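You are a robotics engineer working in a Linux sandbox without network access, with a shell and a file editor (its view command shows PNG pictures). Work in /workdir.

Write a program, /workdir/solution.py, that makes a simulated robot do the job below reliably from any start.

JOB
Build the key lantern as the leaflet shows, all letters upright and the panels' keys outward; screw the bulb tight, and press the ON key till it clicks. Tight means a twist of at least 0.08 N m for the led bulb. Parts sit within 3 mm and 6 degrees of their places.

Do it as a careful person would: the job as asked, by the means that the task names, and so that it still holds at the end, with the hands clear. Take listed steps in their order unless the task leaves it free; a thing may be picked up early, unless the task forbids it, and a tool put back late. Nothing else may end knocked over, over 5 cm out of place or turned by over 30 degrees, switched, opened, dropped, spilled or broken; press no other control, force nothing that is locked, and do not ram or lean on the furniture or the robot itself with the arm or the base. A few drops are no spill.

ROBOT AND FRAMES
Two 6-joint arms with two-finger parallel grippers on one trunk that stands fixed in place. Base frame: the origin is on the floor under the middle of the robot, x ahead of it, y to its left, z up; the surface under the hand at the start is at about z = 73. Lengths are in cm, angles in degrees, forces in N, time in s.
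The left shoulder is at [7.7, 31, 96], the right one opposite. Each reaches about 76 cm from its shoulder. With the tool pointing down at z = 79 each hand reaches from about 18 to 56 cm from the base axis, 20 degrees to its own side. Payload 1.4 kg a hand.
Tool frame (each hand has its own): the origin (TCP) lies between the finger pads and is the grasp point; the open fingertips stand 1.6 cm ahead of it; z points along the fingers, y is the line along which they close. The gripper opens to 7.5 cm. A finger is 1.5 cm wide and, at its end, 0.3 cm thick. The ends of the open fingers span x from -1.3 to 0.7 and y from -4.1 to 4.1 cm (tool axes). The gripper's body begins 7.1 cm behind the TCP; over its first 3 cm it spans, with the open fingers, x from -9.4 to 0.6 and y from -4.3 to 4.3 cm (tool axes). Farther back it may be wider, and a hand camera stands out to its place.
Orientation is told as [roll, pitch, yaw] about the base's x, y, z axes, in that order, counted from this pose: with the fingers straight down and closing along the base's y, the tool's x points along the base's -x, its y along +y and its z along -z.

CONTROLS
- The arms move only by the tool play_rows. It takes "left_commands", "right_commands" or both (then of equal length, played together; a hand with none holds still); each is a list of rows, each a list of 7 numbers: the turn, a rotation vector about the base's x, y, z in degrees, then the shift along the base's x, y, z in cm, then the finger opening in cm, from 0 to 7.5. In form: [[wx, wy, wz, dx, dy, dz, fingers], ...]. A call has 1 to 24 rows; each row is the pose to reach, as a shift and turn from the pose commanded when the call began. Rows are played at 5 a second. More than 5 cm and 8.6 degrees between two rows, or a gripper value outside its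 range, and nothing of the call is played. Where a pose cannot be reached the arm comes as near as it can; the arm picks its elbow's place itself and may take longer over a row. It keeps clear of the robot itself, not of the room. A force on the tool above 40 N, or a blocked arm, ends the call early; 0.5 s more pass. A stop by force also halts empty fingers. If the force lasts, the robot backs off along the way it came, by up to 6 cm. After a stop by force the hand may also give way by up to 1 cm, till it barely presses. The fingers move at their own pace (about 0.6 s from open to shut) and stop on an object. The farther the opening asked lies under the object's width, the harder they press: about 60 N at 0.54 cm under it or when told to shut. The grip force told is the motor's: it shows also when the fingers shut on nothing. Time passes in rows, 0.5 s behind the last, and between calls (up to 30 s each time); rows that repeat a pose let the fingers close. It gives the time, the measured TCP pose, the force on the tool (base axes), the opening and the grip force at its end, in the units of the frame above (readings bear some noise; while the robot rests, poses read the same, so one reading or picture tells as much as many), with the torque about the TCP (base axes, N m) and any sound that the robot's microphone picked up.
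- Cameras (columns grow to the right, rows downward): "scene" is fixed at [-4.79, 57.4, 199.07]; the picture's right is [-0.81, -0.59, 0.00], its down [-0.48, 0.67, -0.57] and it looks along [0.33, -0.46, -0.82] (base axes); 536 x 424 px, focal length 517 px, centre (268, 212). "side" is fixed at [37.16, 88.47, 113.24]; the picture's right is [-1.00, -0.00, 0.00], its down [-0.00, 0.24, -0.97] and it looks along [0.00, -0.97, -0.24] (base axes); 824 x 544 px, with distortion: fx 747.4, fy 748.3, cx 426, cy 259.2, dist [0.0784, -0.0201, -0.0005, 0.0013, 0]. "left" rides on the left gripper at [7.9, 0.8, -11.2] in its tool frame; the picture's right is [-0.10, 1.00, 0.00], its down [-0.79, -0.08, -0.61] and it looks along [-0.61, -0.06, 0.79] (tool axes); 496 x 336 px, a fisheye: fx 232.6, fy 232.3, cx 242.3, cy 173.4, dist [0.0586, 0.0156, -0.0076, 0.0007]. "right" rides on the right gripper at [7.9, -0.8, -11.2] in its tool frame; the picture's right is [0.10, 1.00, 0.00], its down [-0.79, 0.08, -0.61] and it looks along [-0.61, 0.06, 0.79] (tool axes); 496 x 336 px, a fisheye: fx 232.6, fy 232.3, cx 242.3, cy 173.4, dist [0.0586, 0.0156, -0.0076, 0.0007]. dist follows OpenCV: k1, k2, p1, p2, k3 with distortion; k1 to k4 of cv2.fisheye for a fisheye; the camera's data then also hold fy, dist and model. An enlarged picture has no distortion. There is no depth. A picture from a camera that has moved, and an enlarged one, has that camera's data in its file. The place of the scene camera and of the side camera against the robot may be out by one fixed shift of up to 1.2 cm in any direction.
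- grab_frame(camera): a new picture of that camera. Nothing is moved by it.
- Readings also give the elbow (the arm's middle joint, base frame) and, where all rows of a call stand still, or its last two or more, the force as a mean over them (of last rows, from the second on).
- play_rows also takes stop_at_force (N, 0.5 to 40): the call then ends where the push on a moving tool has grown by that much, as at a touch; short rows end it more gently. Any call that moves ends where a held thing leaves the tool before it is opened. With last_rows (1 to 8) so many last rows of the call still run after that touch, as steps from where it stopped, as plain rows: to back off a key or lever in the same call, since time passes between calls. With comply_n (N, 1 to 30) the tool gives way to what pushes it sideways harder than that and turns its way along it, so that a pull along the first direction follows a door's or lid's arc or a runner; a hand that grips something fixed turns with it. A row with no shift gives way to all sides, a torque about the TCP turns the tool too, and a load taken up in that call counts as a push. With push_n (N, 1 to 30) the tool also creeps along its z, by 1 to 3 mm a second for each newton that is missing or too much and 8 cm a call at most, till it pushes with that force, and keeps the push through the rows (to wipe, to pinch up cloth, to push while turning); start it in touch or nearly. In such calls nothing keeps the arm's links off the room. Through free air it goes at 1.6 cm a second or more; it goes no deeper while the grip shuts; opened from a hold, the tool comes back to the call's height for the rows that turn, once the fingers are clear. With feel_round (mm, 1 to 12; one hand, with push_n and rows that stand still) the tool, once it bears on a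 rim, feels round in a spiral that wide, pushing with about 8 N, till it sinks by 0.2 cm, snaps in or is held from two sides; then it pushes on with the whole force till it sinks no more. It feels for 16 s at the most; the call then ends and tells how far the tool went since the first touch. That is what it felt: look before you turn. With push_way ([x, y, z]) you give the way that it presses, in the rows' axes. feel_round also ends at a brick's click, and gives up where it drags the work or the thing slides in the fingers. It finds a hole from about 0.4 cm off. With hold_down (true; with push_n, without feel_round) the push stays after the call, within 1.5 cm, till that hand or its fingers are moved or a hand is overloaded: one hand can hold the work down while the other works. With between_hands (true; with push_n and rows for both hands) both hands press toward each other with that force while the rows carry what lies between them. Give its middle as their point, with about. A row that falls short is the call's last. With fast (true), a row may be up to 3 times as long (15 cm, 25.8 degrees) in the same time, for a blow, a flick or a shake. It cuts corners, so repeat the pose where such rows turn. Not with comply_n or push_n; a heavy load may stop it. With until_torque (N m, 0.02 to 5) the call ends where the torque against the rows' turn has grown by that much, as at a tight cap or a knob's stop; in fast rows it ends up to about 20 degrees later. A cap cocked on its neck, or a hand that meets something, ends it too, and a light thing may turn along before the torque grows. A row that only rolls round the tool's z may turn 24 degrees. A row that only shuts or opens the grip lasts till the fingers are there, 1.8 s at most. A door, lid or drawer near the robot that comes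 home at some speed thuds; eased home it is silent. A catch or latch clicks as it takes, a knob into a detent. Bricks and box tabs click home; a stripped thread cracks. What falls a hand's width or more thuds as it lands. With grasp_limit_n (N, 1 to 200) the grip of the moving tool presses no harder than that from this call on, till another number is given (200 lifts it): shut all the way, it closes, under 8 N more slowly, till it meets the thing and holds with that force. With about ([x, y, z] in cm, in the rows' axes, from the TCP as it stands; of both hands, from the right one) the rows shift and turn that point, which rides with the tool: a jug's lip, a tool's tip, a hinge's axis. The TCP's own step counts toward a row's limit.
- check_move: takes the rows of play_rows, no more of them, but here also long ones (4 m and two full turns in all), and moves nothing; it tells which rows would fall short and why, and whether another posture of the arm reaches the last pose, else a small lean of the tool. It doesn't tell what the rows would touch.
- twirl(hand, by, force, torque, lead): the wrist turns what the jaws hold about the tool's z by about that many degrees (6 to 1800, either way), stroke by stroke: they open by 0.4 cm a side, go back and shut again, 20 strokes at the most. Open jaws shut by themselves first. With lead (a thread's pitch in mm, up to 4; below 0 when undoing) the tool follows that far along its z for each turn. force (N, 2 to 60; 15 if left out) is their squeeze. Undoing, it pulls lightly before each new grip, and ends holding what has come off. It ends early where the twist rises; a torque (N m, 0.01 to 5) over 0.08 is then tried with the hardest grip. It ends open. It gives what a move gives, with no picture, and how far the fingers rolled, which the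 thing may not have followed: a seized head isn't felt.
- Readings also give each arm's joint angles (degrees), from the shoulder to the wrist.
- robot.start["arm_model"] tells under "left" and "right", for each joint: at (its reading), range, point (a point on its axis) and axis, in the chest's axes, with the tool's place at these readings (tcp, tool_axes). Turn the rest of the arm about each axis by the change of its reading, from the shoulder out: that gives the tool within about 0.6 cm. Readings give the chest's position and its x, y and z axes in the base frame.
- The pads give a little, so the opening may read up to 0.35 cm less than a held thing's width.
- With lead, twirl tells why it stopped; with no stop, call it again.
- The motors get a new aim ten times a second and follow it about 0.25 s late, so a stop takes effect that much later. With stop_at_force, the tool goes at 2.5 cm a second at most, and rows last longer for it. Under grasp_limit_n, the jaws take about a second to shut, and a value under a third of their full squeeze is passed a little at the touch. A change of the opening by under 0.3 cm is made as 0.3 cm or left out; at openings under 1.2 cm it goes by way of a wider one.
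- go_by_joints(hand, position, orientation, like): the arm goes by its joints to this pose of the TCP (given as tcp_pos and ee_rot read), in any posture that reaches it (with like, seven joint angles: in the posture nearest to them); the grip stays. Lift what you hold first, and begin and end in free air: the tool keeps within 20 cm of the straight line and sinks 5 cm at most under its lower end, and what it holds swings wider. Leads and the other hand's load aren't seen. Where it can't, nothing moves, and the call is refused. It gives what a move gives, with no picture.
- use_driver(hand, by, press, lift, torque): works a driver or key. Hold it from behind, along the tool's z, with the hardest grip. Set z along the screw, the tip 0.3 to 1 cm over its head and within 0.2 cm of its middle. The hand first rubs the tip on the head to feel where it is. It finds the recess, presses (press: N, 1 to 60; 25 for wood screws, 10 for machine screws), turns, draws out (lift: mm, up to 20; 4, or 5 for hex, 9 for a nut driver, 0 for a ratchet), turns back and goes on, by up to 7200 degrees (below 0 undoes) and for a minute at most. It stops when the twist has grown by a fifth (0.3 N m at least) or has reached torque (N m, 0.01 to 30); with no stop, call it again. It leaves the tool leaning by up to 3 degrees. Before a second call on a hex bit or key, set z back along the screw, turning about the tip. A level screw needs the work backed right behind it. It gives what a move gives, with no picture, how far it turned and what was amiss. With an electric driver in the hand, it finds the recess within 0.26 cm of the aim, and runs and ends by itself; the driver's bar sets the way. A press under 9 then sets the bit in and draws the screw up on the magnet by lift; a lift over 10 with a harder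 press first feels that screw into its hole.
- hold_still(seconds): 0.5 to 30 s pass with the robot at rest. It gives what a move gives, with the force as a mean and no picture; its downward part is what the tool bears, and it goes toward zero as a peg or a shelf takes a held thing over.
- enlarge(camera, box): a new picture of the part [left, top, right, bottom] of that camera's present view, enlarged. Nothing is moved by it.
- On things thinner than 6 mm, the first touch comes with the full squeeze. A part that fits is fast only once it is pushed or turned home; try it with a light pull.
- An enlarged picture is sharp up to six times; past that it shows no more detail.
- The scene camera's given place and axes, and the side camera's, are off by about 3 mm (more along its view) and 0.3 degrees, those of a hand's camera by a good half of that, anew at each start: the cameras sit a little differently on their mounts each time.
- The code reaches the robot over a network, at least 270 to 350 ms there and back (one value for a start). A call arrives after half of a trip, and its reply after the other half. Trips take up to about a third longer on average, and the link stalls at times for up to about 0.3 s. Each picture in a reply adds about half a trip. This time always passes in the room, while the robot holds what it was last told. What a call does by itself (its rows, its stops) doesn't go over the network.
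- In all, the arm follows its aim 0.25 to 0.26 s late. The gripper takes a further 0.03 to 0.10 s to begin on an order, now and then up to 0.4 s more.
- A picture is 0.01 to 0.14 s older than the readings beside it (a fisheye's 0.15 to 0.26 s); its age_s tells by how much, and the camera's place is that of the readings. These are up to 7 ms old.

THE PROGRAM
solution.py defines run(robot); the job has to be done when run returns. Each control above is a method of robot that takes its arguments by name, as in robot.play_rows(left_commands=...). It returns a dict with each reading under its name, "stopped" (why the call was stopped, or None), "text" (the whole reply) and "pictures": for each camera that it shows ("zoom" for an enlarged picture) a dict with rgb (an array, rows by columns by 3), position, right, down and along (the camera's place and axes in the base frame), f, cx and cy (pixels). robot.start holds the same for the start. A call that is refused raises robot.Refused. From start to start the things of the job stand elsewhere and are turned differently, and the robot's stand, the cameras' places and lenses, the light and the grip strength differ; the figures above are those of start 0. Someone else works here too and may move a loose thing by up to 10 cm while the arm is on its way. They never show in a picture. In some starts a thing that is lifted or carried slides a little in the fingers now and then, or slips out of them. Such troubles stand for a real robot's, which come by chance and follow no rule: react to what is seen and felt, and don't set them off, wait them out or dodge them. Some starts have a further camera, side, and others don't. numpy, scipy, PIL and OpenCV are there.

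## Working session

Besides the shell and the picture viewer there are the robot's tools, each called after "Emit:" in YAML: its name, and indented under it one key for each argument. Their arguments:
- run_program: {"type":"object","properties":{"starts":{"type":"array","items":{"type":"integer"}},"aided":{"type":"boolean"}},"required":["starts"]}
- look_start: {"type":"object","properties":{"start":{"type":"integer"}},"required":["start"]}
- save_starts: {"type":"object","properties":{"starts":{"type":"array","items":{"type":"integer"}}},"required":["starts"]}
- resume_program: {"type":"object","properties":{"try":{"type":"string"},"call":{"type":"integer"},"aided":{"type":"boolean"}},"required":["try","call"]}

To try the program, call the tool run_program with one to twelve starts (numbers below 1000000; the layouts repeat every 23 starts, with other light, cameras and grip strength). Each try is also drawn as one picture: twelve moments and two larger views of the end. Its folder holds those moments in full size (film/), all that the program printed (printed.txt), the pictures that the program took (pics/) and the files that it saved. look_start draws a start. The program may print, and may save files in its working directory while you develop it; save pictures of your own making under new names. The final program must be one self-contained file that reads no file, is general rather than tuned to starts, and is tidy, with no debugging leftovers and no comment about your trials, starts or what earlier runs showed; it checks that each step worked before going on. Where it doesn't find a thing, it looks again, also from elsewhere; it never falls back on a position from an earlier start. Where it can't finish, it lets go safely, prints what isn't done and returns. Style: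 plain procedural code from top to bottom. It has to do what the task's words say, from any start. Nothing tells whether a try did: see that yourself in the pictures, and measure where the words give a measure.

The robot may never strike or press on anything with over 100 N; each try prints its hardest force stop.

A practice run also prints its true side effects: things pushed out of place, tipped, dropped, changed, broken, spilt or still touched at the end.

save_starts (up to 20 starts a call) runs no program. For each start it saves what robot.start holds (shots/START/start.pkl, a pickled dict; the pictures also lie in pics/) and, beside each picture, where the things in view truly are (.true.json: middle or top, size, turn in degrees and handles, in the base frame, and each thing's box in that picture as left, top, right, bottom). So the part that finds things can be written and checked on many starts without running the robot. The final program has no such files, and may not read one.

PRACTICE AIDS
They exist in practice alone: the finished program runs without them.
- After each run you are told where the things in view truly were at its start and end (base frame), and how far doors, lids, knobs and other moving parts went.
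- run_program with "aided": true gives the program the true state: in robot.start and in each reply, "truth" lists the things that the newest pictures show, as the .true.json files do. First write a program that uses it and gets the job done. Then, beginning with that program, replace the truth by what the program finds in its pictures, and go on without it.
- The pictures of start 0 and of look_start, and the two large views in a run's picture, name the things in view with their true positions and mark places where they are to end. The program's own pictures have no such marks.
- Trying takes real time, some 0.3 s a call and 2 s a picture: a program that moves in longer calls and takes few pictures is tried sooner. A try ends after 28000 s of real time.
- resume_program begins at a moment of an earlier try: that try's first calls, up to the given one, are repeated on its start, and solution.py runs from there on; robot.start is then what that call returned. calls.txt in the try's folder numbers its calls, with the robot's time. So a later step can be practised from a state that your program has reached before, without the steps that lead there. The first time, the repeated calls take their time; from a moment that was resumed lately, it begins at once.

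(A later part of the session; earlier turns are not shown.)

```bash
cd /workdir; python3 -c "
import pickle, json, glob
import numpy as np
for s in range(40):
    d=pickle.load(open(f'shots/{s}/start.pkl','rb'))
    th={}
    allt=[]
    for f in glob.glob(f'shots/{s}/pics/*.true.json'):
        for t in json.load(open(f))['things']:
            th[(t['name'],tuple(t['centre']))]=t
    print('==',s,list(d['pictures'].keys()),[ (p['rgb'].shape[:2],p['f']) for p in d['pictures'].values()], d['pictures']['scene']['position'], d['left_tcp_pos'], d['right_tcp_pos'], d['chest position'])
    if s<23:
      for k in sorted(th):
        t=th[k]; print('    ',t['name'],t['centre'],t['size'],t['yaw'],t['tilt'],t['foot_top_z'])
" > all.txt; head -130 all.txt; grep == all.txt
```

```text
== 0 ['scene', 'right', 'left', 'side'] [((424, 536), 517.3), ((336, 496), 232.6), ((336, 496), 232.6), ((544, 824), 747.4)] [ -4.79  57.4  199.07] [27.22, 44.92, 99.73] [31.09, -53.77, 95.92] [-0.02, -0.01, 96.0]
     corner post [58.6, -53.4, 81.1] [1.8, 1.8, 14.3] 172.0 0 [74.0, 88.3]
     corner post [59.4, -47.9, 81.1] [1.8, 1.8, 14.3] 82.0 0 [74.0, 88.3]
     corner post [60.2, -42.3, 81.1] [1.8, 1.8, 14.3] -8.0 0 [74.0, 88.3]
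     corner post [61.0, -36.8, 81.1] [1.8, 1.8, 14.3] 82.0 0 [74.0, 88.3]
     cream key panel [40.1, 20.3, 79.4] [9.1, 1.4, 11.0] -92.0 2 [73.9, 84.9]
     cream key panel [56.3, 19.7, 79.4] [9.1, 1.4, 11.0] -92.0 2 [73.9, 84.9]
     frosted tube [57.2, 3.9, 77.9] [5.0, 5.0, 8.0] 136.0 0 [73.9, 81.9]
     lantern plinth [46.4, -10.2, 75.7] [14.0, 17.2, 5.4] -80.0 0 [73.0, 78.4]
     lantern roof [43.6, -55.0, 75.5] [8.2, 8.2, 3.3] -84.0 0 [73.9, 77.2]
     led bulb [40.6, 3.5, 75.2] [3.5, 3.5, 5.8] -79.0 68 [72.1, 78.2]
     panel board [48.7, 15.0, 74.9] [25.0, 24.0, 3.9] -92.0 0 [73.0, 76.9]
     post board [51.2, -43.9, 74.5] [25.0, 24.0, 3.0] -98.0 0 [73.0, 76.0]
     red key panel [45.5, 20.1, 79.4] [9.1, 1.4, 11.0] -92.0 2 [73.9, 84.9]
     red key panel [50.9, 19.9, 79.4] [9.1, 1.4, 11.0] -92.0 2 [73.9, 84.9]
     red keycap [60.5, -33.1, 74.6] [1.8, 1.8, 1.4] 11.0 0 [73.9, 75.2]
     top frame [44.1, -36.0, 74.5] [12.6, 12.6, 1.2] 111.0 0 [73.9, 75.1]
== 1 ['scene', 'right', 'left', 'side'] [((424, 536), 489.3), ((336, 496), 232.6), ((336, 496), 232.6), ((544, 824), 747.4)] [ 89.83  48.49 151.74] [34.59, 19.19, 95.68] [28.02, -43.8, 99.87] [0.02, -0.02, 95.98]
     corner post [60.9, -29.1, 81.1] [1.8, 1.8, 14.3] 96.0 0 [74.0, 88.3]
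     corner post [61.4, -34.6, 81.1] [1.8, 1.8, 14.3] 6.0 0 [74.0, 88.3]
     corner post [62.0, -40.2, 81.1] [1.8, 1.8, 14.3] 96.0 0 [74.0, 88.3]
     corner post [62.6, -45.8, 81.1] [1.8, 1.8, 14.3] -174.0 0 [74.0, 88.3]
     cream key panel [43.1, 26.1, 79.4] [9.1, 1.4, 11.0] -88.0 2 [73.9, 84.9]
     cream key panel [59.2, 26.7, 79.4] [9.1, 1.4, 11.0] -88.0 2 [73.9, 84.9]
     frosted tube [54.3, 3.5, 77.1] [5.0, 5.0, 8.0] 62.0 60 [72.5, 81.7]
     lantern plinth [47.7, -7.4, 75.7] [14.0, 17.2, 5.4] -85.0 0 [73.0, 78.4]
     lantern roof [41.8, -52.5, 75.4] [8.2, 8.2, 3.3] 42.0 14 [72.8, 78.0]
     led bulb [34.4, 35.2, 74.4] [3.5, 3.5, 5.8] -140.0 73 [71.8, 77.0]
     panel board [52.0, 21.4, 74.9] [25.0, 24.0, 3.9] -88.0 0 [73.0, 76.9]
     post board [53.0, -38.3, 74.5] [25.0, 24.0, 3.0] -84.0 0 [73.0, 76.0]
     red key panel [48.5, 26.3, 79.4] [9.1, 1.4, 11.0] -88.0 2 [73.9, 84.9]
     red key panel [53.9, 26.5, 79.4] [9.1, 1.4, 11.0] -88.0 2 [73.9, 84.9]
     red keycap [36.8, -31.7, 73.7] [1.8, 1.8, 1.4] 35.0 0 [73.0, 74.3]
     top frame [51.3, -26.9, 74.5] [12.6, 12.6, 1.2] 11.0 0 [73.9, 75.1]
== 2 ['scene', 'right', 'left', 'side'] [((424, 536), 399.9), ((336, 496), 232.6), ((336, 496), 232.6), ((544, 824), 747.4)] [ 78.76 -62.14 150.96] [25.82, 58.45, 95.96] [29.55, -40.36, 95.45] [0.01, -0.0, 96.01]
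     corner post [53.5, -37.4, 81.1] [1.8, 1.8, 14.3] 180.0 0 [74.0, 88.3]
     corner post [53.5, -31.8, 81.1] [1.8, 1.8, 14.3] 90.0 0 [74.0, 88.3]
     corner post [53.5, -26.2, 81.1] [1.8, 1.8, 14.3] 0.0 0 [74.0, 88.3]
     corner post [53.5, -20.6, 81.1] [1.8, 1.8, 14.3] 90.0 0 [74.0, 88.3]
     cream key panel [36.2, 34.1, 79.4] [9.1, 1.4, 11.0] -95.0 2 [73.9, 84.9]
     cream key panel [52.3, 32.6, 79.4] [9.1, 1.4, 11.0] -95.0 2 [73.9, 84.9]
     frosted tube [55.8, 22.0, 77.9] [5.0, 5.0, 8.0] -18.0 0 [73.9, 81.9]
     lantern plinth [45.6, -2.5, 75.7] [14.0, 17.2, 5.4] -110.0 0 [73.0, 78.4]
     lantern roof [31.7, -36.9, 75.4] [8.2, 8.2, 3.3] -172.0 12 [72.8, 77.9]
     led bulb [25.4, 28.4, 74.4] [3.5, 3.5, 5.8] 40.0 73 [71.4, 77.4]
     panel board [44.5, 28.3, 74.9] [25.0, 24.0, 3.9] -95.0 0 [73.0, 76.9]
     post board [44.8, -29.0, 74.5] [25.0, 24.0, 3.0] -90.0 0 [73.0, 76.0]
     red key panel [41.6, 33.6, 79.4] [9.1, 1.4, 11.0] -95.0 2 [73.9, 84.9]
     red key panel [46.9, 33.1, 79.4] [9.1, 1.4, 11.0] -95.0 2 [73.9, 84.9]
     red keycap [58.2, -41.2, 73.9] [1.8, 1.8, 1.4] -9.0 93 [72.9, 74.8]
     top frame [40.8, -23.8, 74.5] [12.6, 12.6, 1.2] -90.0 0 [73.9, 75.1]
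== 3 ['scene', 'right', 'left', 'side'] [((424, 536), 374.6), ((336, 496), 232.6), ((336, 496), 232.6), ((544, 824), 652.9)] [ 21.41 -66.3  169.14] [30.04, 14.44, 99.96] [27.16, -45.37, 95.52] [-0.0, -0.0, 95.99]
     corner post [54.3, -52.6, 81.1] [1.8, 1.8, 14.3] 174.0 0 [74.0, 88.3]
     corner post [54.9, -47.0, 81.1] [1.8, 1.8, 14.3] 84.0 0 [74.0, 88.3]
     corner post [55.5, -41.5, 81.1] [1.8, 1.8, 14.3] -6.0 0 [74.0, 88.3]
     corner post [56.1, -35.9, 81.1] [1.8, 1.8, 14.3] 84.0 0 [74.0, 88.3]
     cream key panel [37.6, 21.9, 79.4] [9.1, 1.4, 11.0] -91.0 2 [73.9, 84.9]
     cream key panel [53.8, 21.7, 79.4] [9.1, 1.4, 11.0] -91.0 2 [73.9, 84.9]
     frosted tube [46.5, 11.3, 77.9] [5.0, 5.0, 8.0] -24.0 0 [73.9, 81.9]
     lantern plinth [48.5, -8.3, 75.7] [14.0, 17.2, 5.4] 17.0 0 [73.0, 78.4]
     lantern roof [35.1, -53.0, 75.5] [8.2, 8.2, 3.3] 9.0 0 [73.9, 77.2]
     led bulb [56.1, 36.9, 74.4] [3.5, 3.5, 5.8] -99.0 73 [71.3, 77.5]
     panel board [46.3, 16.8, 74.9] [25.0, 24.0, 3.9] -91.0 0 [73.0, 76.9]
     post board [46.5, -43.3, 74.5] [25.0, 24.0, 3.0] -96.0 0 [73.0, 76.0]
     red key panel [43.0, 21.9, 79.4] [9.1, 1.4, 11.0] -91.0 2 [73.9, 84.9]
     red key panel [48.4, 21.8, 79.4] [9.1, 1.4, 11.0] -91.0 2 [73.9, 84.9]
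     red keycap [57.5, -32.5, 74.6] [1.8, 1.8, 1.4] -23.0 0 [73.9, 75.2]
     top frame [42.0, -32.3, 74.5] [12.6, 12.6, 1.2] 45.0 0 [73.9, 75.1]
== 4 ['scene', 'right', 'left', 'side'] [((424, 536), 497.0), ((336, 496), 232.6), ((336, 496), 232.6), ((544, 824), 671.8)] [ 89.71  32.15 163.81] [29.77, 26.26, 98.71] [26.45, -4.77, 95.85] [-0.01, 0.0, 95.98]
     corner post [53.5, -37.4, 81.1] [1.8, 1.8, 14.3] 180.0 0 [74.0, 88.3]
     corner post [53.5, -31.8, 81.1] [1.8, 1.8, 14.3] 90.0 0 [74.0, 88.3]
     corner post [53.5, -26.2, 81.1] [1.8, 1.8, 14.3] 0.0 0 [74.0, 88.3]
     corner post [53.5, -20.6, 81.1] [1.8, 1.8, 14.3] 90.0 0 [74.0, 88.3]
     cream key panel [36.0, 33.0, 79.4] [9.1, 1.4, 11.0] -90.0 2 [73.9, 84.9]
     cream key panel [52.2, 33.0, 79.4] [9.1, 1.4, 11.0] -90.0 2 [73.9, 84.9]
     frosted tube [55.3, 23.6, 77.9] [5.0, 5.0, 8.0] -146.0 0 [73.9, 81.9]
     lantern plinth [49.7, 2.5, 75.7] [14.0, 17.2, 5.4] -128.0 0 [73.0, 78.4]
     lantern roof [31.0, -39.4, 75.3] [8.2, 8.2, 3.3] 52.0 9 [72.8, 77.8]
     led bulb [30.7, 42.0, 74.4] [3.5, 3.5, 5.8] 127.0 73 [71.9, 76.9]
     panel board [44.8, 28.0, 74.9] [25.0, 24.0, 3.9] -90.0 0 [73.0, 76.9]
     post board [44.8, -29.0, 74.5] [25.0, 24.0, 3.0] -90.0 0 [73.0, 76.0]
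     red key panel [41.4, 33.0, 79.4] [9.1, 1.4, 11.0] -90.0 2 [73.9, 84.9]
     red key panel [46.8, 33.0, 79.4] [9.1, 1.4, 11.0] -90.0 2 [73.9, 84.9]
     red keycap [57.2, -42.5, 74.0] [1.8, 1.8, 1.4] -65.0 31 [73.0, 75.1]
     top frame [33.7, -18.7, 74.3] [12.6, 12.6, 1.2] -20.0 5 [73.0, 75.7]
== 5 ['scene', 'right', 'left', 'side'] [((424, 536), 511.4), ((336, 496), 232.6), ((336, 496), 232.6), ((544, 824), 747.4)] [ 25.71 -93.01 191.95] [26.49, 45.7, 95.53] [25.95, -46.95, 102.12] [-0.0, -0.0, 96.01]
     corner post [56.8, -50.8, 81.1] [1.8, 1.8, 14.3] 176.0 0 [74.0, 88.3]
     corner post [57.2, -45.2, 81.1] [1.8, 1.8, 14.3] 86.0 0 [74.0, 88.3]
     corner post [57.6, -39.6, 81.1] [1.8, 1.8, 14.3] -4.0 0 [74.0, 88.3]
     corner post [58.1, -34.0, 81.1] [1.8, 1.8, 14.3] 86.0 0 [74.0, 88.3]
     cream key panel [40.3, 24.4, 79.4] [9.1, 1.4, 11.0] -96.0 2 [73.9, 84.9]
     cream key panel [56.4, 22.6, 79.4] [9.1, 1.4, 11.0] -96.0 2 [73.9, 84.9]
     frosted tube [64.3, 7.4, 77.2] [5.0, 5.0, 8.0] 39.0 57 [72.4, 82.1]
     lantern plinth [52.7, -10.7, 75.7] [14.0, 17.2, 5.4] -149.0 0 [73.0, 78.4]
     lantern roof [38.3, -52.0, 75.5] [8.2, 8.2, 3.3] -32.0 0 [73.9, 77.2]
     led bulb [35.6, 5.2, 74.4] [3.5, 3.5, 5.8] -68.0 74 [71.2, 77.6]
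     panel board [48.5, 18.4, 74.9] [25.0, 24.0, 3.9] -96.0 0 [73.0, 76.9]
     post board [48.7, -41.7, 74.5] [25.0, 24.0, 3.0] -94.0 0 [73.0, 76.0]
     red key panel [45.7, 23.8, 79.4] [9.1, 1.4, 11.0] -96.0 2 [73.9, 84.9]
     red key panel [51.1, 23.2, 79.4] [9.1, 1.4, 11.0] -96.0 2 [73.9, 84.9]
     red keycap [50.1, -52.0, 74.6] [1.8, 1.8, 1.4] 7.0 0 [73.9, 75.2]
     top frame [48.3, -34.9, 74.5] [12.6, 12.6, 1.2] -100.0 0 [73.9, 75.1]
== 6 ['scene', 'right', 'left', 'side'] [((424, 536), 545.5), ((336, 496), 232.6), ((336, 496), 232.6), ((544, 824), 747.4)] [ -0.85  49.14 193.16] [31.52, 10.31, 95.82] [26.42, -46.16, 95.42] [-0.0, -0.01, 96.01]
     corner post [59.2, -51.3, 81.1] [1.8, 1.8, 14.3] 169.0 0 [74.0, 88.3]
     corner post [60.3, -45.8, 81.1] [1.8, 1.8, 14.3] 79.0 0 [74.0, 88.3]
     corner post [61.3, -40.3, 81.1] [1.8, 1.8, 14.3] -11.0 0 [74.0, 88.3]
     corner post [62.4, -34.9, 81.1] [1.8, 1.8, 14.3] 79.0 0 [74.0, 88.3]
     cream key panel [42.7, 27.2, 79.4] [9.1, 1.4, 11.0] -89.0 2 [73.9, 84.9]
     cream key panel [58.9, 27.5, 79.4] [9.1, 1.4, 11.0] -89.0 2 [73.9, 84.9]
     frosted tube [59.4, 4.7, 75.4] [5.0, 5.0, 8.0] 0.0 90 [71.9, 79.0]
     lantern plinth [49.2, -10.3, 75.7] [14.0, 17.2, 5.4] -41.0 0 [73.0, 78.4]
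     lantern roof [43.9, -47.7, 75.5] [8.2, 8.2, 3.3] -101.0 0 [73.9, 77.2]
     led bulb [48.7, 6.6, 74.4] [3.5, 3.5, 5.8] -35.0 74 [71.5, 77.2]
     panel board [51.5, 22.4, 74.9] [25.0, 24.0, 3.9] -89.0 0 [73.0, 76.9]
     post board [52.3, -41.4, 74.5] [25.0, 24.0, 3.0] -101.0 0 [73.0, 76.0]
     red key panel [48.1, 27.3, 79.4] [9.1, 1.4, 11.0] -89.0 2 [73.9, 84.9]
     red key panel [53.5, 27.4, 79.4] [9.1, 1.4, 11.0] -89.0 2 [73.9, 84.9]
     red keycap [50.0, -50.5, 74.6] [1.8, 1.8, 1.4] 168.0 0 [73.9, 75.2]
     top frame [49.3, -35.5, 74.5] [12.6, 12.6, 1.2] -101.0 0 [73.9, 75.1]
== 7 ['scene', 'right', 'left', 'side'] [((424, 536), 440.6), ((336, 496), 232.6), ((336, 496), 232.6), ((544, 824), 747.4)] [ 71.11 -66.07 151.43] [31.96, 23.51, 102.48] [28.29, -42.64, 95.39] [-0.01, 0.01, 95.99]
     corner post [52.8, -40.4, 81.1] [1.8, 1.8, 14.3] 175.0 0 [74.0, 88.3]
     corner post [53.3, -34.8, 81.1] [1.8, 1.8, 14.3] 85.0 0 [74.0, 88.3]
     corner post [53.8, -29.3, 81.1] [1.8, 1.8, 14.3] -5.0 0 [74.0, 88.3]
     corner post [54.3, -23.7, 81.1] [1.8, 1.8, 14.3] 85.0 0 [74.0, 88.3]
     cream key panel [39.3, 36.6, 79.4] [9.1, 1.4, 11.0] -100.0 2 [73.9, 84.9]
     cream key panel [55.3, 33.8, 79.4] [9.1, 1.4, 11.0] -100.0 2 [73.9, 84.9]
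     frosted tube [47.6, 17.8, 77.9] [5.0, 5.0, 8.0] -85.0 0 [73.9, 81.9]
     lantern plinth [48.8, -5.9, 75.7] [14.0, 17.2, 5.4] -76.0 0 [73.0, 78.4]
     lantern roof [37.1, -42.1, 75.5] [8.2, 8.2, 3.3] -35.0 0 [73.9, 77.2]
     led bulb [60.1, 16.7, 74.4] [3.5, 3.5, 5.8] -86.0 73 [71.3, 77.6]
== 0 ['scene', 'right', 'left', 'side'] [((424, 536), 517.3), ((336, 496), 232.6), ((336, 496), 232.6), ((544, 824), 747.4)] [ -4.79  57.4  199.07] [27.22, 44.92, 99.73] [31.09, -53.77, 95.92] [-0.02, -0.01, 96.0]
== 1 ['scene', 'right', 'left', 'side'] [((424, 536), 489.3), ((336, 496), 232.6), ((336, 496), 232.6), ((544, 824), 747.4)] [ 89.83  48.49 151.74] [34.59, 19.19, 95.68] [28.02, -43.8, 99.87] [0.02, -0.02, 95.98]
== 2 ['scene', 'right', 'left', 'side'] [((424, 536), 399.9), ((336, 496), 232.6), ((336, 496), 232.6), ((544, 824), 747.4)] [ 78.76 -62.14 150.96] [25.82, 58.45, 95.96] [29.55, -40.36, 95.45] [0.01, -0.0, 96.01]
== 3 ['scene', 'right', 'left', 'side'] [((424, 536), 374.6), ((336, 496), 232.6), ((336, 496), 232.6), ((544, 824), 652.9)] [ 21.41 -66.3  169.14] [30.04, 14.44, 99.96] [27.16, -45.37, 95.52] [-0.0, -0.0, 95.99]
== 4 ['scene', 'right', 'left', 'side'] [((424, 536), 497.0), ((336, 496), 232.6), ((336, 496), 232.6), ((544, 824), 671.8)] [ 89.71  32.15 163.81] [29.77, 26.26, 98.71] [26.45, -4.77, 95.85] [-0.01, 0.0, 95.98]
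== 5 ['scene', 'right', 'left', 'side'] [((424, 536), 511.4), ((336, 496), 232.6), ((336, 496), 232.6), ((544, 824), 747.4)] [ 25.71 -93.01 191.95] [26.49, 45.7, 95.53] [25.95, -46.95, 102.12] [-0.0, -0.0, 96.01]
== 6 ['scene', 'right', 'left', 'side'] [((424, 536), 545.5), ((336, 496), 232.6), ((336, 496), 232.6), ((544, 824), 747.4)] [ -0.85  49.14 193.16] [31.52, 10.31, 95.82] [26.42, -46.16, 95.42] [-0.0, -0.01, 96.01]
== 7 ['scene', 'right', 'left', 'side'] [((424, 536), 440.6), ((336, 496), 232.6), ((336, 496), 232.6), ((544, 824), 747.4)] [ 71.11 -66.07 151.43] [31.96, 23.51, 102.48] [28.29, -42.64, 95.39] [-0.01, 0.01, 95.99]
== 8 ['scene', 'right', 'left', 'side'] [((424, 536), 351.4), ((336, 496), 232.6), ((336, 496), 232.6), ((544, 824), 710.9)] [ 10.77  49.6  168.69] [25.24, 47.82, 101.74] [27.13, -44.72, 95.57] [-0.0, 0.01, 96.0]
== 9 ['scene', 'right', 'left', 'side'] [((424, 536), 461.6), ((336, 496), 232.6), ((336, 496), 232.6), ((544, 824), 693.4)] [ 61.54 -86.27 152.46] [28.98, 41.49, 99.8] [32.24, -22.71, 95.79] [0.0, 0.01, 96.0]
== 10 ['scene', 'right', 'left', 'side'] [((424, 536), 565.7), ((336, 496), 232.6), ((336, 496), 232.6), ((544, 824), 747.4)] [  1.06  56.24 193.75] [34.47, 19.45, 95.82] [26.8, -45.51, 99.67] [-0.0, -0.01, 96.01]
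== 11 ['scene', 'right', 'left', 'side'] [((424, 536), 501.8), ((336, 496), 232.6), ((336, 496), 232.6), ((544, 824), 689.6)] [  7.9   74.86 199.77] [31.51, 53.32, 95.8] [26.88, -45.35, 100.45] [-0.01, -0.02, 96.01]
== 12 ['scene', 'right', 'left', 'side'] [((424, 536), 422.3), ((336, 496), 232.6), ((336, 496), 232.6), ((544, 824), 600.9)] [ 28.98 -70.55 157.92] [33.09, 21.71, 95.73] [27.25, -44.68, 95.57] [-0.0, 0.0, 95.99]
== 13 ['scene', 'right', 'left', 'side'] [((424, 536), 556.8), ((336, 496), 232.6), ((336, 496), 232.6), ((544, 824), 747.4)] [ -2.95 -77.53 201.9 ] [24.52, 48.04, 100.9] [27.58, -44.11, 95.49] [-0.01, -0.02, 96.01]
== 14 ['scene', 'right', 'left', 'side'] [((424, 536), 418.8), ((336, 496), 232.6), ((336, 496), 232.6), ((544, 824), 747.4)] [ 24.31 -62.53 157.89] [31.63, 23.8, 97.84] [28.55, -42.87, 95.54] [0.01, 0.01, 96.0]
== 15 ['scene', 'right', 'left', 'side'] [((424, 536), 466.2), ((336, 496), 232.6), ((336, 496), 232.6), ((544, 824), 747.4)] [ 67.07  49.89 153.59] [31.35, 11.15, 95.84] [25.92, -47.02, 101.61] [-0.01, 0.01, 96.0]
== 16 ['scene', 'right', 'left', 'side'] [((424, 536), 553.1), ((336, 496), 232.6), ((336, 496), 232.6), ((544, 824), 747.4)] [ 29.85  92.1  185.98] [23.13, 49.56, 99.8] [28.65, -42.45, 95.45] [0.0, 0.01, 96.01]
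== 17 ['scene', 'right', 'left', 'side'] [((424, 536), 474.3), ((336, 496), 232.6), ((336, 496), 232.6), ((544, 824), 747.4)] [ 65.48  67.66 144.8 ] [31.15, 24.3, 101.0] [28.59, -42.38, 99.13] [-0.0, -0.01, 95.99]
== 18 ['scene', 'right', 'left', 'side'] [((424, 536), 582.5), ((336, 496), 232.6), ((336, 496), 232.6), ((544, 824), 747.4)] [  76.91 -115.75  204.05] [31.3, 23.97, 100.67] [30.36, -39.22, 95.56] [0.01, 0.0, 96.02]
== 19 ['scene', 'right', 'left', 'side'] [((424, 536), 520.1), ((336, 496), 232.6), ((336, 496), 232.6), ((544, 824), 718.1)] [ 24.79  57.9  164.88] [27.12, 45.32, 98.75] [25.54, -47.6, 95.63] [0.0, 0.0, 95.99]
== 20 ['scene', 'right', 'left', 'side'] [((424, 536), 484.6), ((336, 496), 232.6), ((336, 496), 232.6), ((544, 824), 747.4)] [ 11.14  49.85 169.91] [21.86, 51.06, 99.73] [29.39, -40.86, 99.07] [-0.01, 0.0, 96.0]
== 21 ['scene', 'right', 'left', 'side'] [((424, 536), 485.0), ((336, 496), 232.6), ((336, 496), 232.6), ((544, 824), 747.4)] [ 31.96  67.1  171.19] [24.75, 59.1, 95.82] [29.99, -39.73, 95.29] [0.01, 0.01, 96.0]
== 22 ['scene', 'right', 'left', 'side'] [((424, 536), 400.0), ((336, 496), 232.6), ((336, 496), 232.6), ((544, 824), 747.4)] [ 60.3  -72.9  159.54] [25.19, 47.54, 95.68] [27.42, -45.28, 97.66] [0.02, 0.0, 96.0]
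== 23 ['scene', 'right', 'left', 'side'] [((424, 536), 560.0), ((336, 496), 232.6), ((336, 496), 232.6), ((544, 824), 747.4)] [ 51.91  73.04 147.38] [27.17, 44.85, 98.73] [25.14, -47.59, 95.61] [-0.0, 0.0, 95.99]
== 24 ['scene', 'right', 'left', 'side'] [((424, 536), 540.0), ((336, 496), 232.6), ((336, 496), 232.6), ((544, 824), 747.4)] [ 63.07 -98.83 189.37] [24.23, 48.47, 100.35] [27.92, -43.84, 95.43] [-0.01, -0.01, 95.99]
== 25 ['scene', 'right', 'left', 'side'] [((424, 536), 424.3), ((336, 496), 232.6), ((336, 496), 232.6), ((544, 824), 653.4)] [ 78.55 -71.58 135.78] [31.65, 23.54, 102.56] [29.56, -40.44, 95.42] [-0.01, -0.0, 96.01]
== 26 ['scene', 'right', 'left', 'side'] [((424, 536), 508.1), ((336, 496), 232.6), ((336, 496), 232.6), ((544, 824), 747.4)] [ 10.5  -92.36 189.78] [25.32, 47.3, 99.92] [27.01, -45.24, 95.59] [-0.01, -0.01, 96.01]
== 27 ['scene', 'right', 'left', 'side'] [((424, 536), 404.3), ((336, 496), 232.6), ((336, 496), 232.6), ((544, 824), 679.1)] [ 71.28 -69.35 146.31] [29.91, 26.1, 100.18] [26.79, -2.51, 95.79] [0.01, 0.01, 96.01]
== 28 ['scene', 'right', 'left', 'side'] [((424, 536), 582.5), ((336, 496), 232.6), ((336, 496), 232.6), ((544, 824), 659.6)] [  16.77 -141.08  197.92] [26.72, 45.97, 95.44] [25.66, -46.74, 98.62] [-0.01, 0.0, 96.0]
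== 29 ['scene', 'right', 'left', 'side'] [((424, 536), 572.6), ((336, 496), 232.6), ((336, 496), 232.6), ((544, 824), 641.8)] [ 91.98 -91.32 176.02] [26.05, 46.78, 95.62] [26.46, -46.2, 99.3] [0.0, -0.01, 96.01]
== 30 ['scene', 'right', 'left', 'side'] [((424, 536), 363.2), ((336, 496), 232.6), ((336, 496), 232.6), ((544, 824), 725.2)] [ 24.95 -60.42 164.89] [22.93, 49.0, 102.24] [28.52, -42.92, 95.47] [-0.01, 0.0, 96.0]
== 31 ['scene', 'right', 'left', 'side'] [((424, 536), 521.0), ((336, 496), 232.6), ((336, 496), 232.6), ((544, 824), 620.7)] [  9.08  50.48 170.26] [30.75, 53.99, 95.79] [27.14, -44.65, 95.57] [-0.01, -0.01, 96.0]
== 32 ['scene', 'right', 'left', 'side'] [((424, 536), 438.6), ((336, 496), 232.6), ((336, 496), 232.6), ((544, 824), 747.4)] [ 55.13 -85.78 158.79] [27.1, 3.2, 95.99] [22.45, -50.48, 98.85] [-0.02, 0.0, 95.99]
== 33 ['scene', 'right', 'left', 'side'] [((424, 536), 509.8), ((336, 496), 232.6), ((336, 496), 232.6), ((544, 824), 659.3)] [ 26.65  62.66 162.64] [25.79, 47.09, 98.32] [26.96, -45.76, 98.05] [-0.0, 0.0, 96.02]
== 34 ['scene', 'right', 'left', 'side'] [((424, 536), 496.8), ((336, 496), 232.6), ((336, 496), 232.6), ((544, 824), 747.4)] [ 80.35 -88.34 139.11] [34.82, 18.52, 95.82] [26.68, -45.31, 95.51] [0.02, -0.01, 96.0]
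== 35 ['scene', 'right', 'left', 'side'] [((424, 536), 403.2), ((336, 496), 232.6), ((336, 496), 232.6), ((544, 824), 710.8)] [ 80.86 -70.96 143.87] [33.16, 21.6, 99.63] [27.18, -44.61, 95.58] [0.01, 0.02, 96.0]
== 36 ['scene', 'right', 'left', 'side'] [((424, 536), 374.0), ((336, 496), 232.6), ((336, 496), 232.6), ((544, 824), 747.4)] [ 21.87 -70.04 170.96] [24.33, 48.03, 97.99] [27.59, -44.09, 99.23] [0.01, 0.0, 95.98]
== 37 ['scene', 'right', 'left', 'side'] [((424, 536), 582.5), ((336, 496), 232.6), ((336, 496), 232.6), ((544, 824), 747.4)] [ 28.2  -94.87 176.59] [33.05, 21.59, 95.77] [28.48, -42.67, 95.42] [0.01, -0.01, 95.99]
== 38 ['scene', 'right', 'left', 'side'] [((424, 536), 582.5), ((336, 496), 232.6), ((336, 496), 232.6), ((544, 824), 747.4)] [-26.71 -89.39 230.77] [35.34, 17.36, 95.79] [25.71, -46.75, 101.88] [-0.01, -0.0, 95.99]
== 39 ['scene', 'right', 'left', 'side'] [((424, 536), 579.1), ((336, 496), 232.6), ((336, 496), 232.6), ((544, 824), 747.4)] [  78.02 -105.34  170.29] [33.79, 20.47, 95.79] [28.92, -42.64, 98.95] [0.01, 0.0, 96.02]
```

```bash
cd /workdir; python3 -c "
import pickle, json, glob
import numpy as np
T={}
for s in range(40):
    th={}
    for f in glob.glob(f'shots/{s}/pics/*.true.json'):
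        for t in json.load(open(f))['things']:
            th[(t['name'],tuple(t['centre']))]=t
    T[s]=list(th.values())
for n in ['lantern plinth','frosted tube','led bulb','red keycap','top frame','lantern roof','post board','panel board']:
    print(n)
    for s in list(range(25)):
        for t in T[s]:
            if t['name']==n: print('  %d:'%s,*t['centre'],'y',int(t['yaw']),'t',t['tilt'],end=';')
    print()
print(set(t['name'] for s in T for t in T[s]))
for s in range(40):
    print(s,[t['name'][0] for t in sorted([t for t in T[s] if 'key panel' in t['name']],key=lambda t:t['centre'][0])],end='')
"
python3 -c "
from PIL import Image
ims=[Image.open(f'/workdir/shots/{s}/pics/000_scene.png') for s in range(1,10)]
W=Image.new('RGB',(536*3,424*3))
for i,m in enumerate(ims): W.paste(m,(i%3*536,i//3*424))
W.save('/workdir/m1.png')
"
```

```text
lantern plinth
  0: 46.4 -10.2 75.7 y -80 t 0;  1: 47.7 -7.4 75.7 y -85 t 0;  2: 45.6 -2.5 75.7 y -110 t 0;  3: 48.5 -8.3 75.7 y 17 t 0;  4: 49.7 2.5 75.7 y -128 t 0;  5: 52.7 -10.7 75.7 y -149 t 0;  6: 49.2 -10.3 75.7 y -41 t 0;  7: 48.8 -5.9 75.7 y -76 t 0;  8: 48.3 -6.5 75.7 y 145 t 0;  9: 41.3 -20.2 75.7 y -66 t 0;  10: 46.1 -9.2 75.7 y -33 t 0;  11: 45.0 -8.8 75.7 y -117 t 0;  12: 50.5 -7.0 75.7 y 96 t 0;  13: 45.8 -7.0 75.7 y -112 t 0;  14: 48.7 -2.9 75.7 y 13 t 0;  15: 50.0 -10.5 75.7 y 100 t 0;  16: 49.1 -5.2 75.7 y 175 t 0;  17: 47.5 -3.8 75.7 y -137 t 0;  18: 47.0 4.5 75.7 y -138 t 0;  19: 50.1 -12.6 75.7 y -2 t 0;  20: 50.7 2.6 75.7 y -126 t 0;  21: 43.9 4.9 75.7 y -87 t 0;  22: 50.0 -8.9 75.7 y 134 t 0;  23: 46.4 -10.2 75.7 y -80 t 0;  24: 47.7 -7.4 75.7 y -85 t 0;
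frosted tube
  0: 57.2 3.9 77.9 y 136 t 0;  1: 54.3 3.5 77.1 y 62 t 60;  2: 55.8 22.0 77.9 y -18 t 0;  3: 46.5 11.3 77.9 y -24 t 0;  4: 55.3 23.6 77.9 y -146 t 0;  5: 64.3 7.4 77.2 y 39 t 57;  6: 59.4 4.7 75.4 y 0 t 90;  7: 47.6 17.8 77.9 y -85 t 0;  8: 62.4 12.7 77.9 y 115 t 0;  9: 51.2 -0.1 77.9 y 77 t 0;  10: 52.9 15.2 77.9 y -97 t 0;  11: 53.7 13.1 77.9 y -44 t 0;  12: 44.5 17.8 77.9 y -32 t 0;  13: 35.5 25.9 77.5 y -92 t 13;  14: 43.3 17.3 77.9 y 105 t 0;  15: 60.8 4.6 75.4 y 88 t 90;  16: 42.6 18.6 77.9 y 59 t 0;  17: 53.6 18.8 77.9 y 98 t 0;  18: 46.5 23.8 77.9 y -128 t 0;  19: 55.1 6.1 77.9 y -34 t 0;  20: 55.8 22.5 77.9 y 158 t 0;  21: 33.9 22.7 77.9 y 34 t 0;  22: 59.3 8.7 77.9 y 65 t 0;  23: 57.2 3.9 77.9 y 136 t 0;  24: 54.3 3.5 77.1 y 62 t 60;
led bulb
  0: 40.6 3.5 75.2 y -79 t 68;  1: 34.4 35.2 74.4 y -140 t 73;  2: 25.4 28.4 74.4 y 40 t 73;  3: 56.1 36.9 74.4 y -99 t 73;  4: 30.7 42.0 74.4 y 127 t 73;  5: 35.6 5.2 74.4 y -68 t 74;  6: 48.7 6.6 74.4 y -35 t 74;  7: 60.1 16.7 74.4 y -86 t 73;  8: 41.8 16.9 75.3 y -147 t 74;  9: 43.8 1.4 75.3 y -47 t 74;  10: 38.8 13.7 75.3 y -140 t 74;  11: 42.5 16.9 75.6 y 76 t 88;  12: 43.7 9.8 74.7 y -47 t 91;  13: 41.5 31.9 74.4 y 37 t 74;  14: 31.6 18.0 75.0 y -161 t 57;  15: 34.5 7.5 75.3 y -95 t 74;  16: 56.4 43.0 74.4 y -56 t 73;  17: 32.6 19.0 75.3 y -57 t 74;  18: 32.2 17.1 74.4 y 13 t 73;  19: 65.4 19.3 74.4 y -140 t 73;  20: 45.2 21.7 75.3 y 147 t 74;  21: 49.8 23.9 75.3 y -141 t 74;  22: 47.6 15.8 75.3 y -165 t 74;  23: 40.6 3.5 75.2 y -79 t 68;  24: 34.4 35.2 74.4 y -140 t 73;
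red keycap
  0: 60.5 -33.1 74.6 y 11 t 0;  1: 36.8 -31.7 73.7 y 35 t 0;  2: 58.2 -41.2 73.9 y -9 t 93;  3: 57.5 -32.5 74.6 y -23 t 0;  4: 57.2 -42.5 74.0 y -65 t 31;  5: 50.1 -52.0 74.6 y 7 t 0;  6: 50.0 -50.5 74.6 y 168 t 0;  7: 58.4 -22.4 74.2 y -54 t 32;  8: 46.6 -44.6 74.6 y -135 t 0;  9: 43.9 -48.8 74.6 y 3 t 0;  10: 55.6 -43.7 74.6 y -7 t 0;  11: 50.6 -50.5 74.6 y -77 t 0;  12: 58.1 -47.9 73.7 y -15 t 0;  13: 56.2 -45.1 74.6 y -2 t 0;  14: 59.3 -20.5 73.9 y 96 t 93;  15: 49.3 -44.6 74.6 y 118 t 0;  16: 52.8 -48.6 73.9 y -77 t 93;  17: 50.2 -25.7 74.6 y -62 t 0;  18: 43.8 -38.6 73.9 y 96 t 93;  19: 57.7 -55.4 74.6 y 161 t 0;  20: 49.9 -31.0 74.6 y -178 t 0;  21: 47.8 -42.7 73.7 y 146 t 0;  22: 54.4 -43.0 74.6 y -106 t 0;  23: 60.5 -33.1 74.6 y 11 t 0;  24: 36.8 -31.7 73.7 y 35 t 0;
top frame
  0: 44.1 -36.0 74.5 y 111 t 0;  1: 51.3 -26.9 74.5 y 11 t 0;  2: 40.8 -23.8 74.5 y -90 t 0;  3: 42.0 -32.3 74.5 y 45 t 0;  4: 33.7 -18.7 74.3 y -20 t 5;  5: 48.3 -34.9 74.5 y -100 t 0;  6: 49.3 -35.5 74.5 y -101 t 0;  7: 41.4 -28.8 74.5 y 88 t 0;  8: 45.5 -27.8 74.5 y 21 t 0;  9: 36.1 -39.0 74.5 y -177 t 0;  10: 40.5 -32.4 74.5 y -176 t 0;  11: 40.1 -30.4 74.5 y -124 t 0;  12: 35.1 -23.1 74.4 y 92 t 5;  13: 40.0 -39.2 74.5 y 26 t 0;  14: 35.2 -26.5 74.5 y 47 t 0;  15: 37.7 -32.8 74.4 y -14 t 6;  16: 36.4 -22.8 74.5 y -95 t 0;  17: 36.4 -25.2 74.5 y 11 t 0;  18: 41.5 -16.3 74.5 y -175 t 0;  19: 42.7 -33.5 74.5 y -30 t 0;  20: 45.3 -17.5 74.5 y -175 t 0;  21: 37.7 -16.1 74.5 y -148 t 0;  22: 49.8 -31.6 74.5 y -77 t 0;  23: 44.1 -36.0 74.5 y 111 t 0;  24: 51.3 -26.9 74.5 y 11 t 0;
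lantern roof
  0: 43.6 -55.0 75.5 y -84 t 0;  1: 41.8 -52.5 75.4 y 42 t 14;  2: 31.7 -36.9 75.4 y -172 t 12;  3: 35.1 -53.0 75.5 y 9 t 0;  4: 31.0 -39.4 75.3 y 52 t 9;  5: 38.3 -52.0 75.5 y -32 t 0;  6: 43.9 -47.7 75.5 y -101 t 0;  7: 37.1 -42.1 75.5 y -35 t 0;  8: 38.6 -41.2 75.5 y 174 t 0;  9: 27.3 -57.6 75.5 y -146 t 0;  10: 46.1 -52.2 75.4 y 129 t 10;  11: 36.4 -51.4 75.2 y -10 t 8;  12: 42.8 -45.5 75.5 y 13 t 0;  13: 47.3 -57.6 75.3 y 147 t 9;  14: 34.0 -42.8 75.3 y 91 t 12;  15: 40.0 -55.5 75.5 y 118 t 11;  16: 33.8 -47.5 75.4 y 12 t 11;  17: 32.9 -47.3 75.1 y -9 t 6;  18: 31.3 -35.7 75.5 y -47 t 0;  19: 44.2 -56.1 75.5 y -129 t 0;  20: 42.0 -38.7 75.5 y -101 t 0;  21: 28.2 -39.7 75.5 y 18 t 16;  22: 39.8 -48.6 75.5 y -146 t 0;  23: 43.6 -55.0 75.5 y -84 t 0;  24: 41.9 -52.4 75.4 y 42 t 14;
post board
  0: 51.2 -43.9 74.5 y -98 t 0;  1: 53.0 -38.3 74.5 y -84 t 0;  2: 44.8 -29.0 74.5 y -90 t 0;  3: 46.5 -43.3 74.5 y -96 t 0;  4: 44.8 -29.0 74.5 y -90 t 0;  5: 48.7 -41.7 74.5 y -94 t 0;  6: 52.3 -41.4 74.5 y -101 t 0;  7: 44.9 -31.3 74.5 y -95 t 0;  8: 51.0 -37.6 74.5 y -102 t 0;  9: 39.2 -46.5 74.5 y -90 t 0;  10: 51.8 -39.3 74.5 y -93 t 0;  11: 50.7 -38.9 74.5 y -88 t 0;  12: 44.8 -34.0 74.5 y -90 t 0;  13: 51.0 -41.2 74.5 y -71 t 0;  14: 44.8 -29.0 74.5 y -90 t 0;  15: 48.2 -43.1 74.5 y -94 t 0;  16: 44.8 -34.0 74.5 y -90 t 0;  17: 46.4 -33.3 74.5 y -79 t 0;  18: 43.3 -24.4 74.5 y -93 t 0;  19: 46.2 -44.1 74.5 y -84 t 0;  20: 50.2 -28.4 74.5 y -86 t 0;  21: 40.7 -27.1 74.5 y -90 t 0;  22: 51.7 -38.7 74.5 y -93 t 0;  23: 51.2 -43.9 74.5 y -98 t 0;  24: 53.1 -38.3 74.5 y -84 t 0;
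panel board
  0: 48.7 15.0 74.9 y -92 t 0;  1: 52.0 21.4 74.9 y -88 t 0;  2: 44.5 28.3 74.9 y -95 t 0;  3: 46.3 16.8 74.9 y -91 t 0;  4: 44.8 28.0 74.9 y -90 t 0;  5: 48.5 18.4 74.9 y -96 t 0;  6: 51.5 22.4 74.9 y -89 t 0;  7: 47.1 30.2 74.9 y -100 t 0;  9: 40.4 9.3 74.9 y -94 t 0;  10: 50.4 20.2 74.9 y -97 t 0;  11: 52.1 19.1 74.9 y -97 t 0;  12: 45.0 23.1 74.9 y -95 t 0;  14: 44.4 23.9 74.9 y -91 t 0;  15: 45.1 16.4 74.9 y -99 t 0;  16: 45.2 23.7 74.9 y -93 t 0;  17: 44.4 26.1 74.9 y -106 t 0;  18: 47.3 35.4 74.9 y -89 t 0;  19: 44.8 13.0 74.9 y -90 t 0;  20: 50.1 32.0 74.9 y -90 t 0;  21: 40.5 29.7 74.9 y -97 t 0;  22: 52.0 22.0 74.9 y -100 t 0;  23: 48.7 15.0 74.9 y -92 t 0;
{'lantern plinth', 'frosted tube', 'red keycap', 'corner post', 'lantern roof', 'panel board', 'top frame', 'post board', 'led bulb', 'cream key panel', 'red key panel'}
0 ['c', 'r', 'r', 'c']1 ['c', 'r', 'r', 'c']2 ['c', 'r', 'r', 'c']3 ['c', 'r', 'r', 'c']4 ['c', 'r', 'r', 'c']5 ['c', 'r', 'r', 'c']6 ['c', 'r', 'r', 'c']7 ['c', 'r', 'r', 'c']8 ['c', 'r', 'r', 'c']9 ['c', 'r', 'r', 'c']10 ['c', 'r', 'r', 'c']11 ['c', 'r', 'r', 'c']12 ['c', 'r', 'r', 'c']13 ['c', 'r', 'r', 'c']14 ['c', 'r', 'r', 'c']15 ['c', 'r', 'r', 'c']16 ['c', 'r', 'r', 'c']17 ['c', 'r', 'r', 'c']18 ['c', 'r', 'r', 'c']19 ['c', 'r', 'r', 'c']20 ['c', 'r', 'r', 'c']21 ['c', 'r', 'r', 'c']22 ['c', 'r', 'r', 'c']23 ['c', 'r', 'r', 'c']24 ['c', 'r', 'r', 'c']25 ['c', 'r', 'r', 'c']26 ['c', 'r', 'r', 'c']27 ['c', 'r', 'r', 'c']28 ['c', 'r', 'r', 'c']29 ['c', 'r', 'r', 'c']30 ['c', 'r', 'r', 'c']31 ['c', 'r', 'r', 'c']32 ['c', 'r', 'r', 'c']33 ['c', 'r', 'r', 'c']34 ['c', 'r', 'r', 'c']35 ['c', 'r', 'r', 'c']36 ['c', 'r', 'r', 'c']37 ['c', 'r', 'r', 'c']38 ['c', 'r', 'r', 'c']39 ['c', 'r', 'r', 'c']
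```

View /workdir/m1.png

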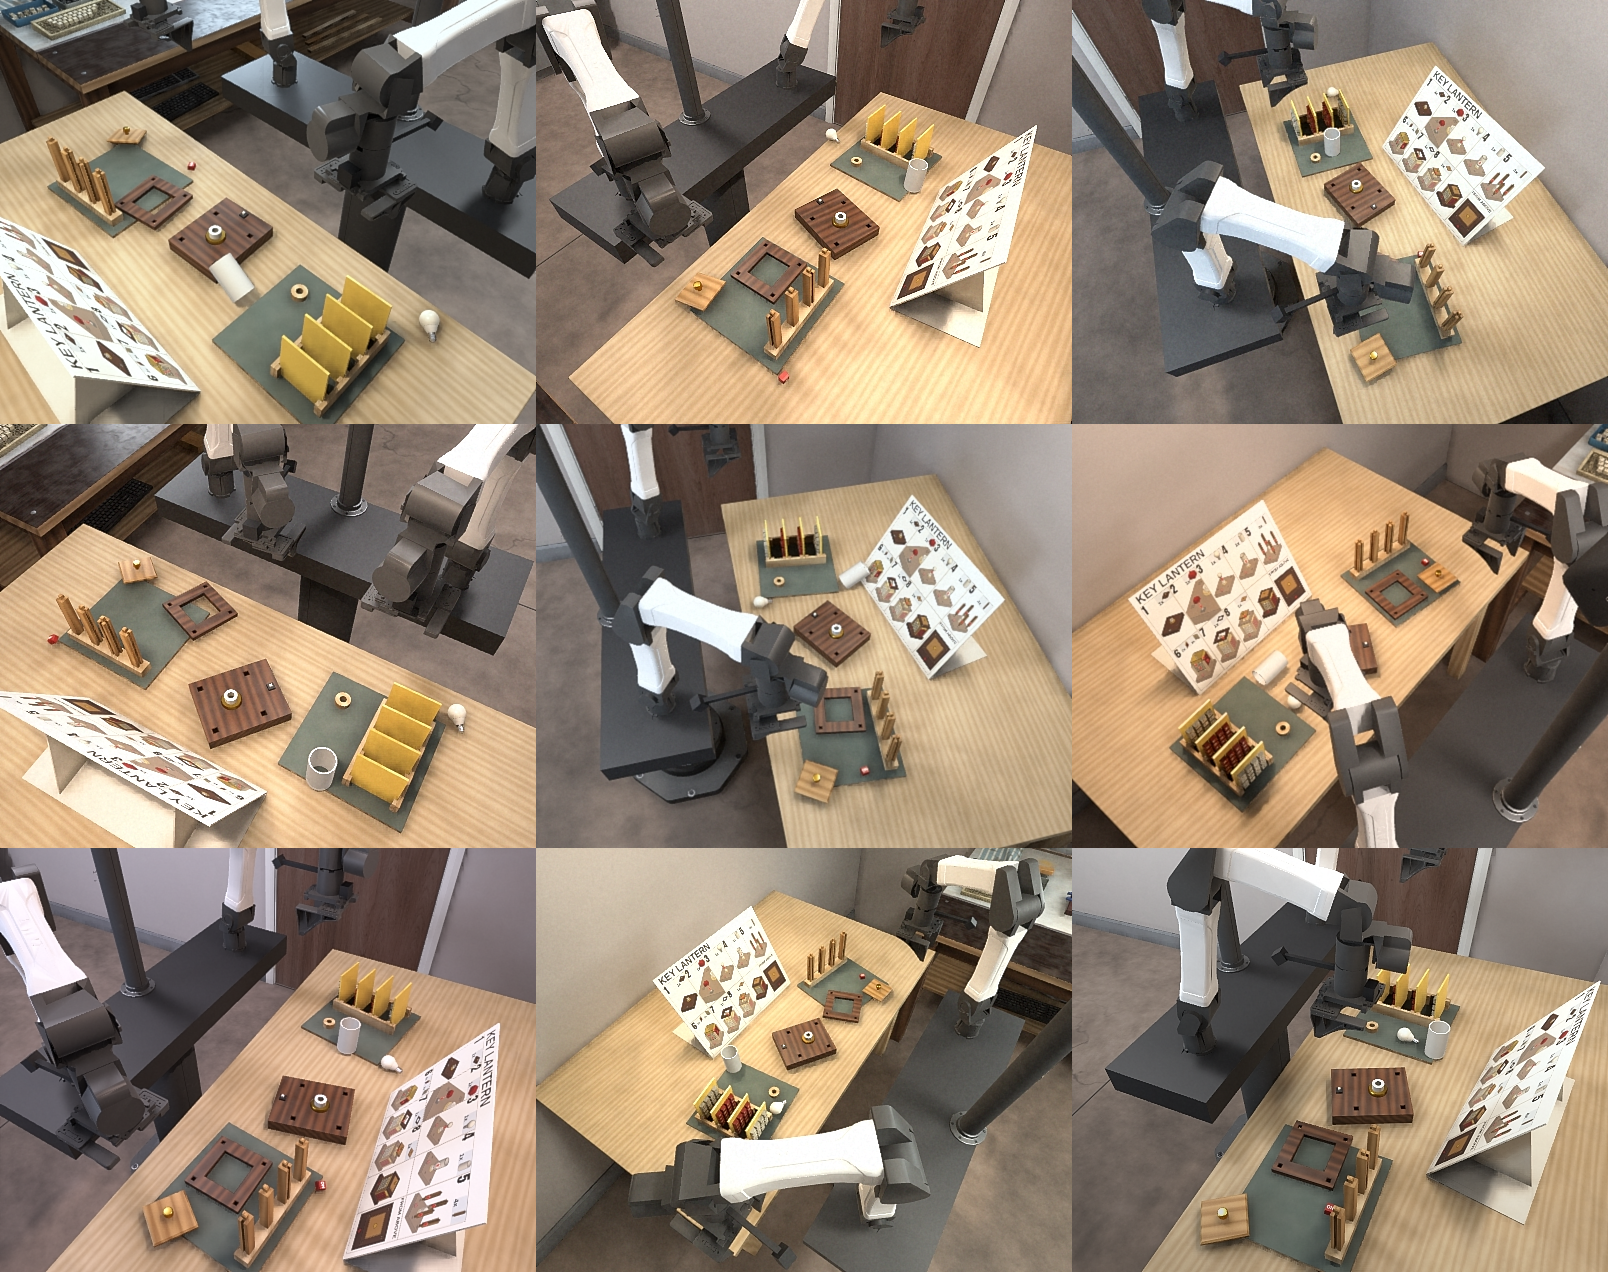

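Emit:
look_start:
  start: 8

```text
t: 0.0
left_tcp_pos: [25.24, 47.82, 101.74]
left_ee_rot: [0.2, 0.1, 0.5]
left_force: [0.2, 0.3, -1.2]
left_torque: [-0.02, -0.02, 0.06]
left_gripper_width: 7.5
left_grip_force: 0.0
left_joint angles: [-36.9, 5.6, 0.0, 90.1, 84.1, 90.3, -36.4]
left_elbow: [9.7, 32.82, 122.29]
right_tcp_pos: [27.13, -44.72, 95.57]
right_ee_rot: [0.0, 1.2, -0.7]
right_force: [-0.6, 0.0, 0.4]
right_torque: [0.0, 0.0, -0.02]
right_gripper_width: 7.5
right_grip_force: 0.1
right_joint angles: [-29.7, 6.3, 0.0, 103.7, 71.1, 90.5, -29.1]
right_elbow: [10.2, -32.41, 122.19]
chest position: [-0.0, 0.01, 96.0]
chest axes: [[1.0, -0.0004, 0.0], [0.0004, 1.0, 0.0], [0.0, 0.0, 1.0]]
pictures: runs/003_start8/pics/000_scene.png, runs/003_start8/pics/000_right.png, runs/003_start8/pics/000_left.png, runs/003_start8/pics/000_side.png
```

```bash
cd /workdir; cat > solution.py <<'E'
import numpy as np
from PIL import Image
def save(r,name):
    for c,p in r['pictures'].items():
        Image.fromarray(p['rgb']).save(f'{name}_{c}.png')
        print(name,c,{a:(b if a!='rgb' else b.shape) for a,b in p.items()})
def run(robot):
    r=robot.enlarge(camera='scene',box=[115,40,265,210]); save(r,'leaf'); print(r['text'], r.keys())
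    r=robot.enlarge(camera='scene',box=[115,60,205,150]); save(r,'leaf1')
    r=robot.enlarge(camera='scene',box=[210,170,310,260]); save(r,'plinth')
    r=robot.enlarge(camera='side',box=[150,320,450,530]); save(r,'panels')
    r=robot.enlarge(camera='side',box=[255,195,435,325]); save(r,'posts')
    r=robot.play_rows(left_commands=[[0,0,0,0,0,0,7.5]]); print(r['text'], r.keys(), r['pictures'].keys())
    r=robot.check_move(left_commands=[[0,0,0,20,-40,0,7.5],[0,0,0,30,-60,-10,7.5],[0,-50,0,30,-60,-10,7.5]]); print(r)
E
```

```text
(no output)
```

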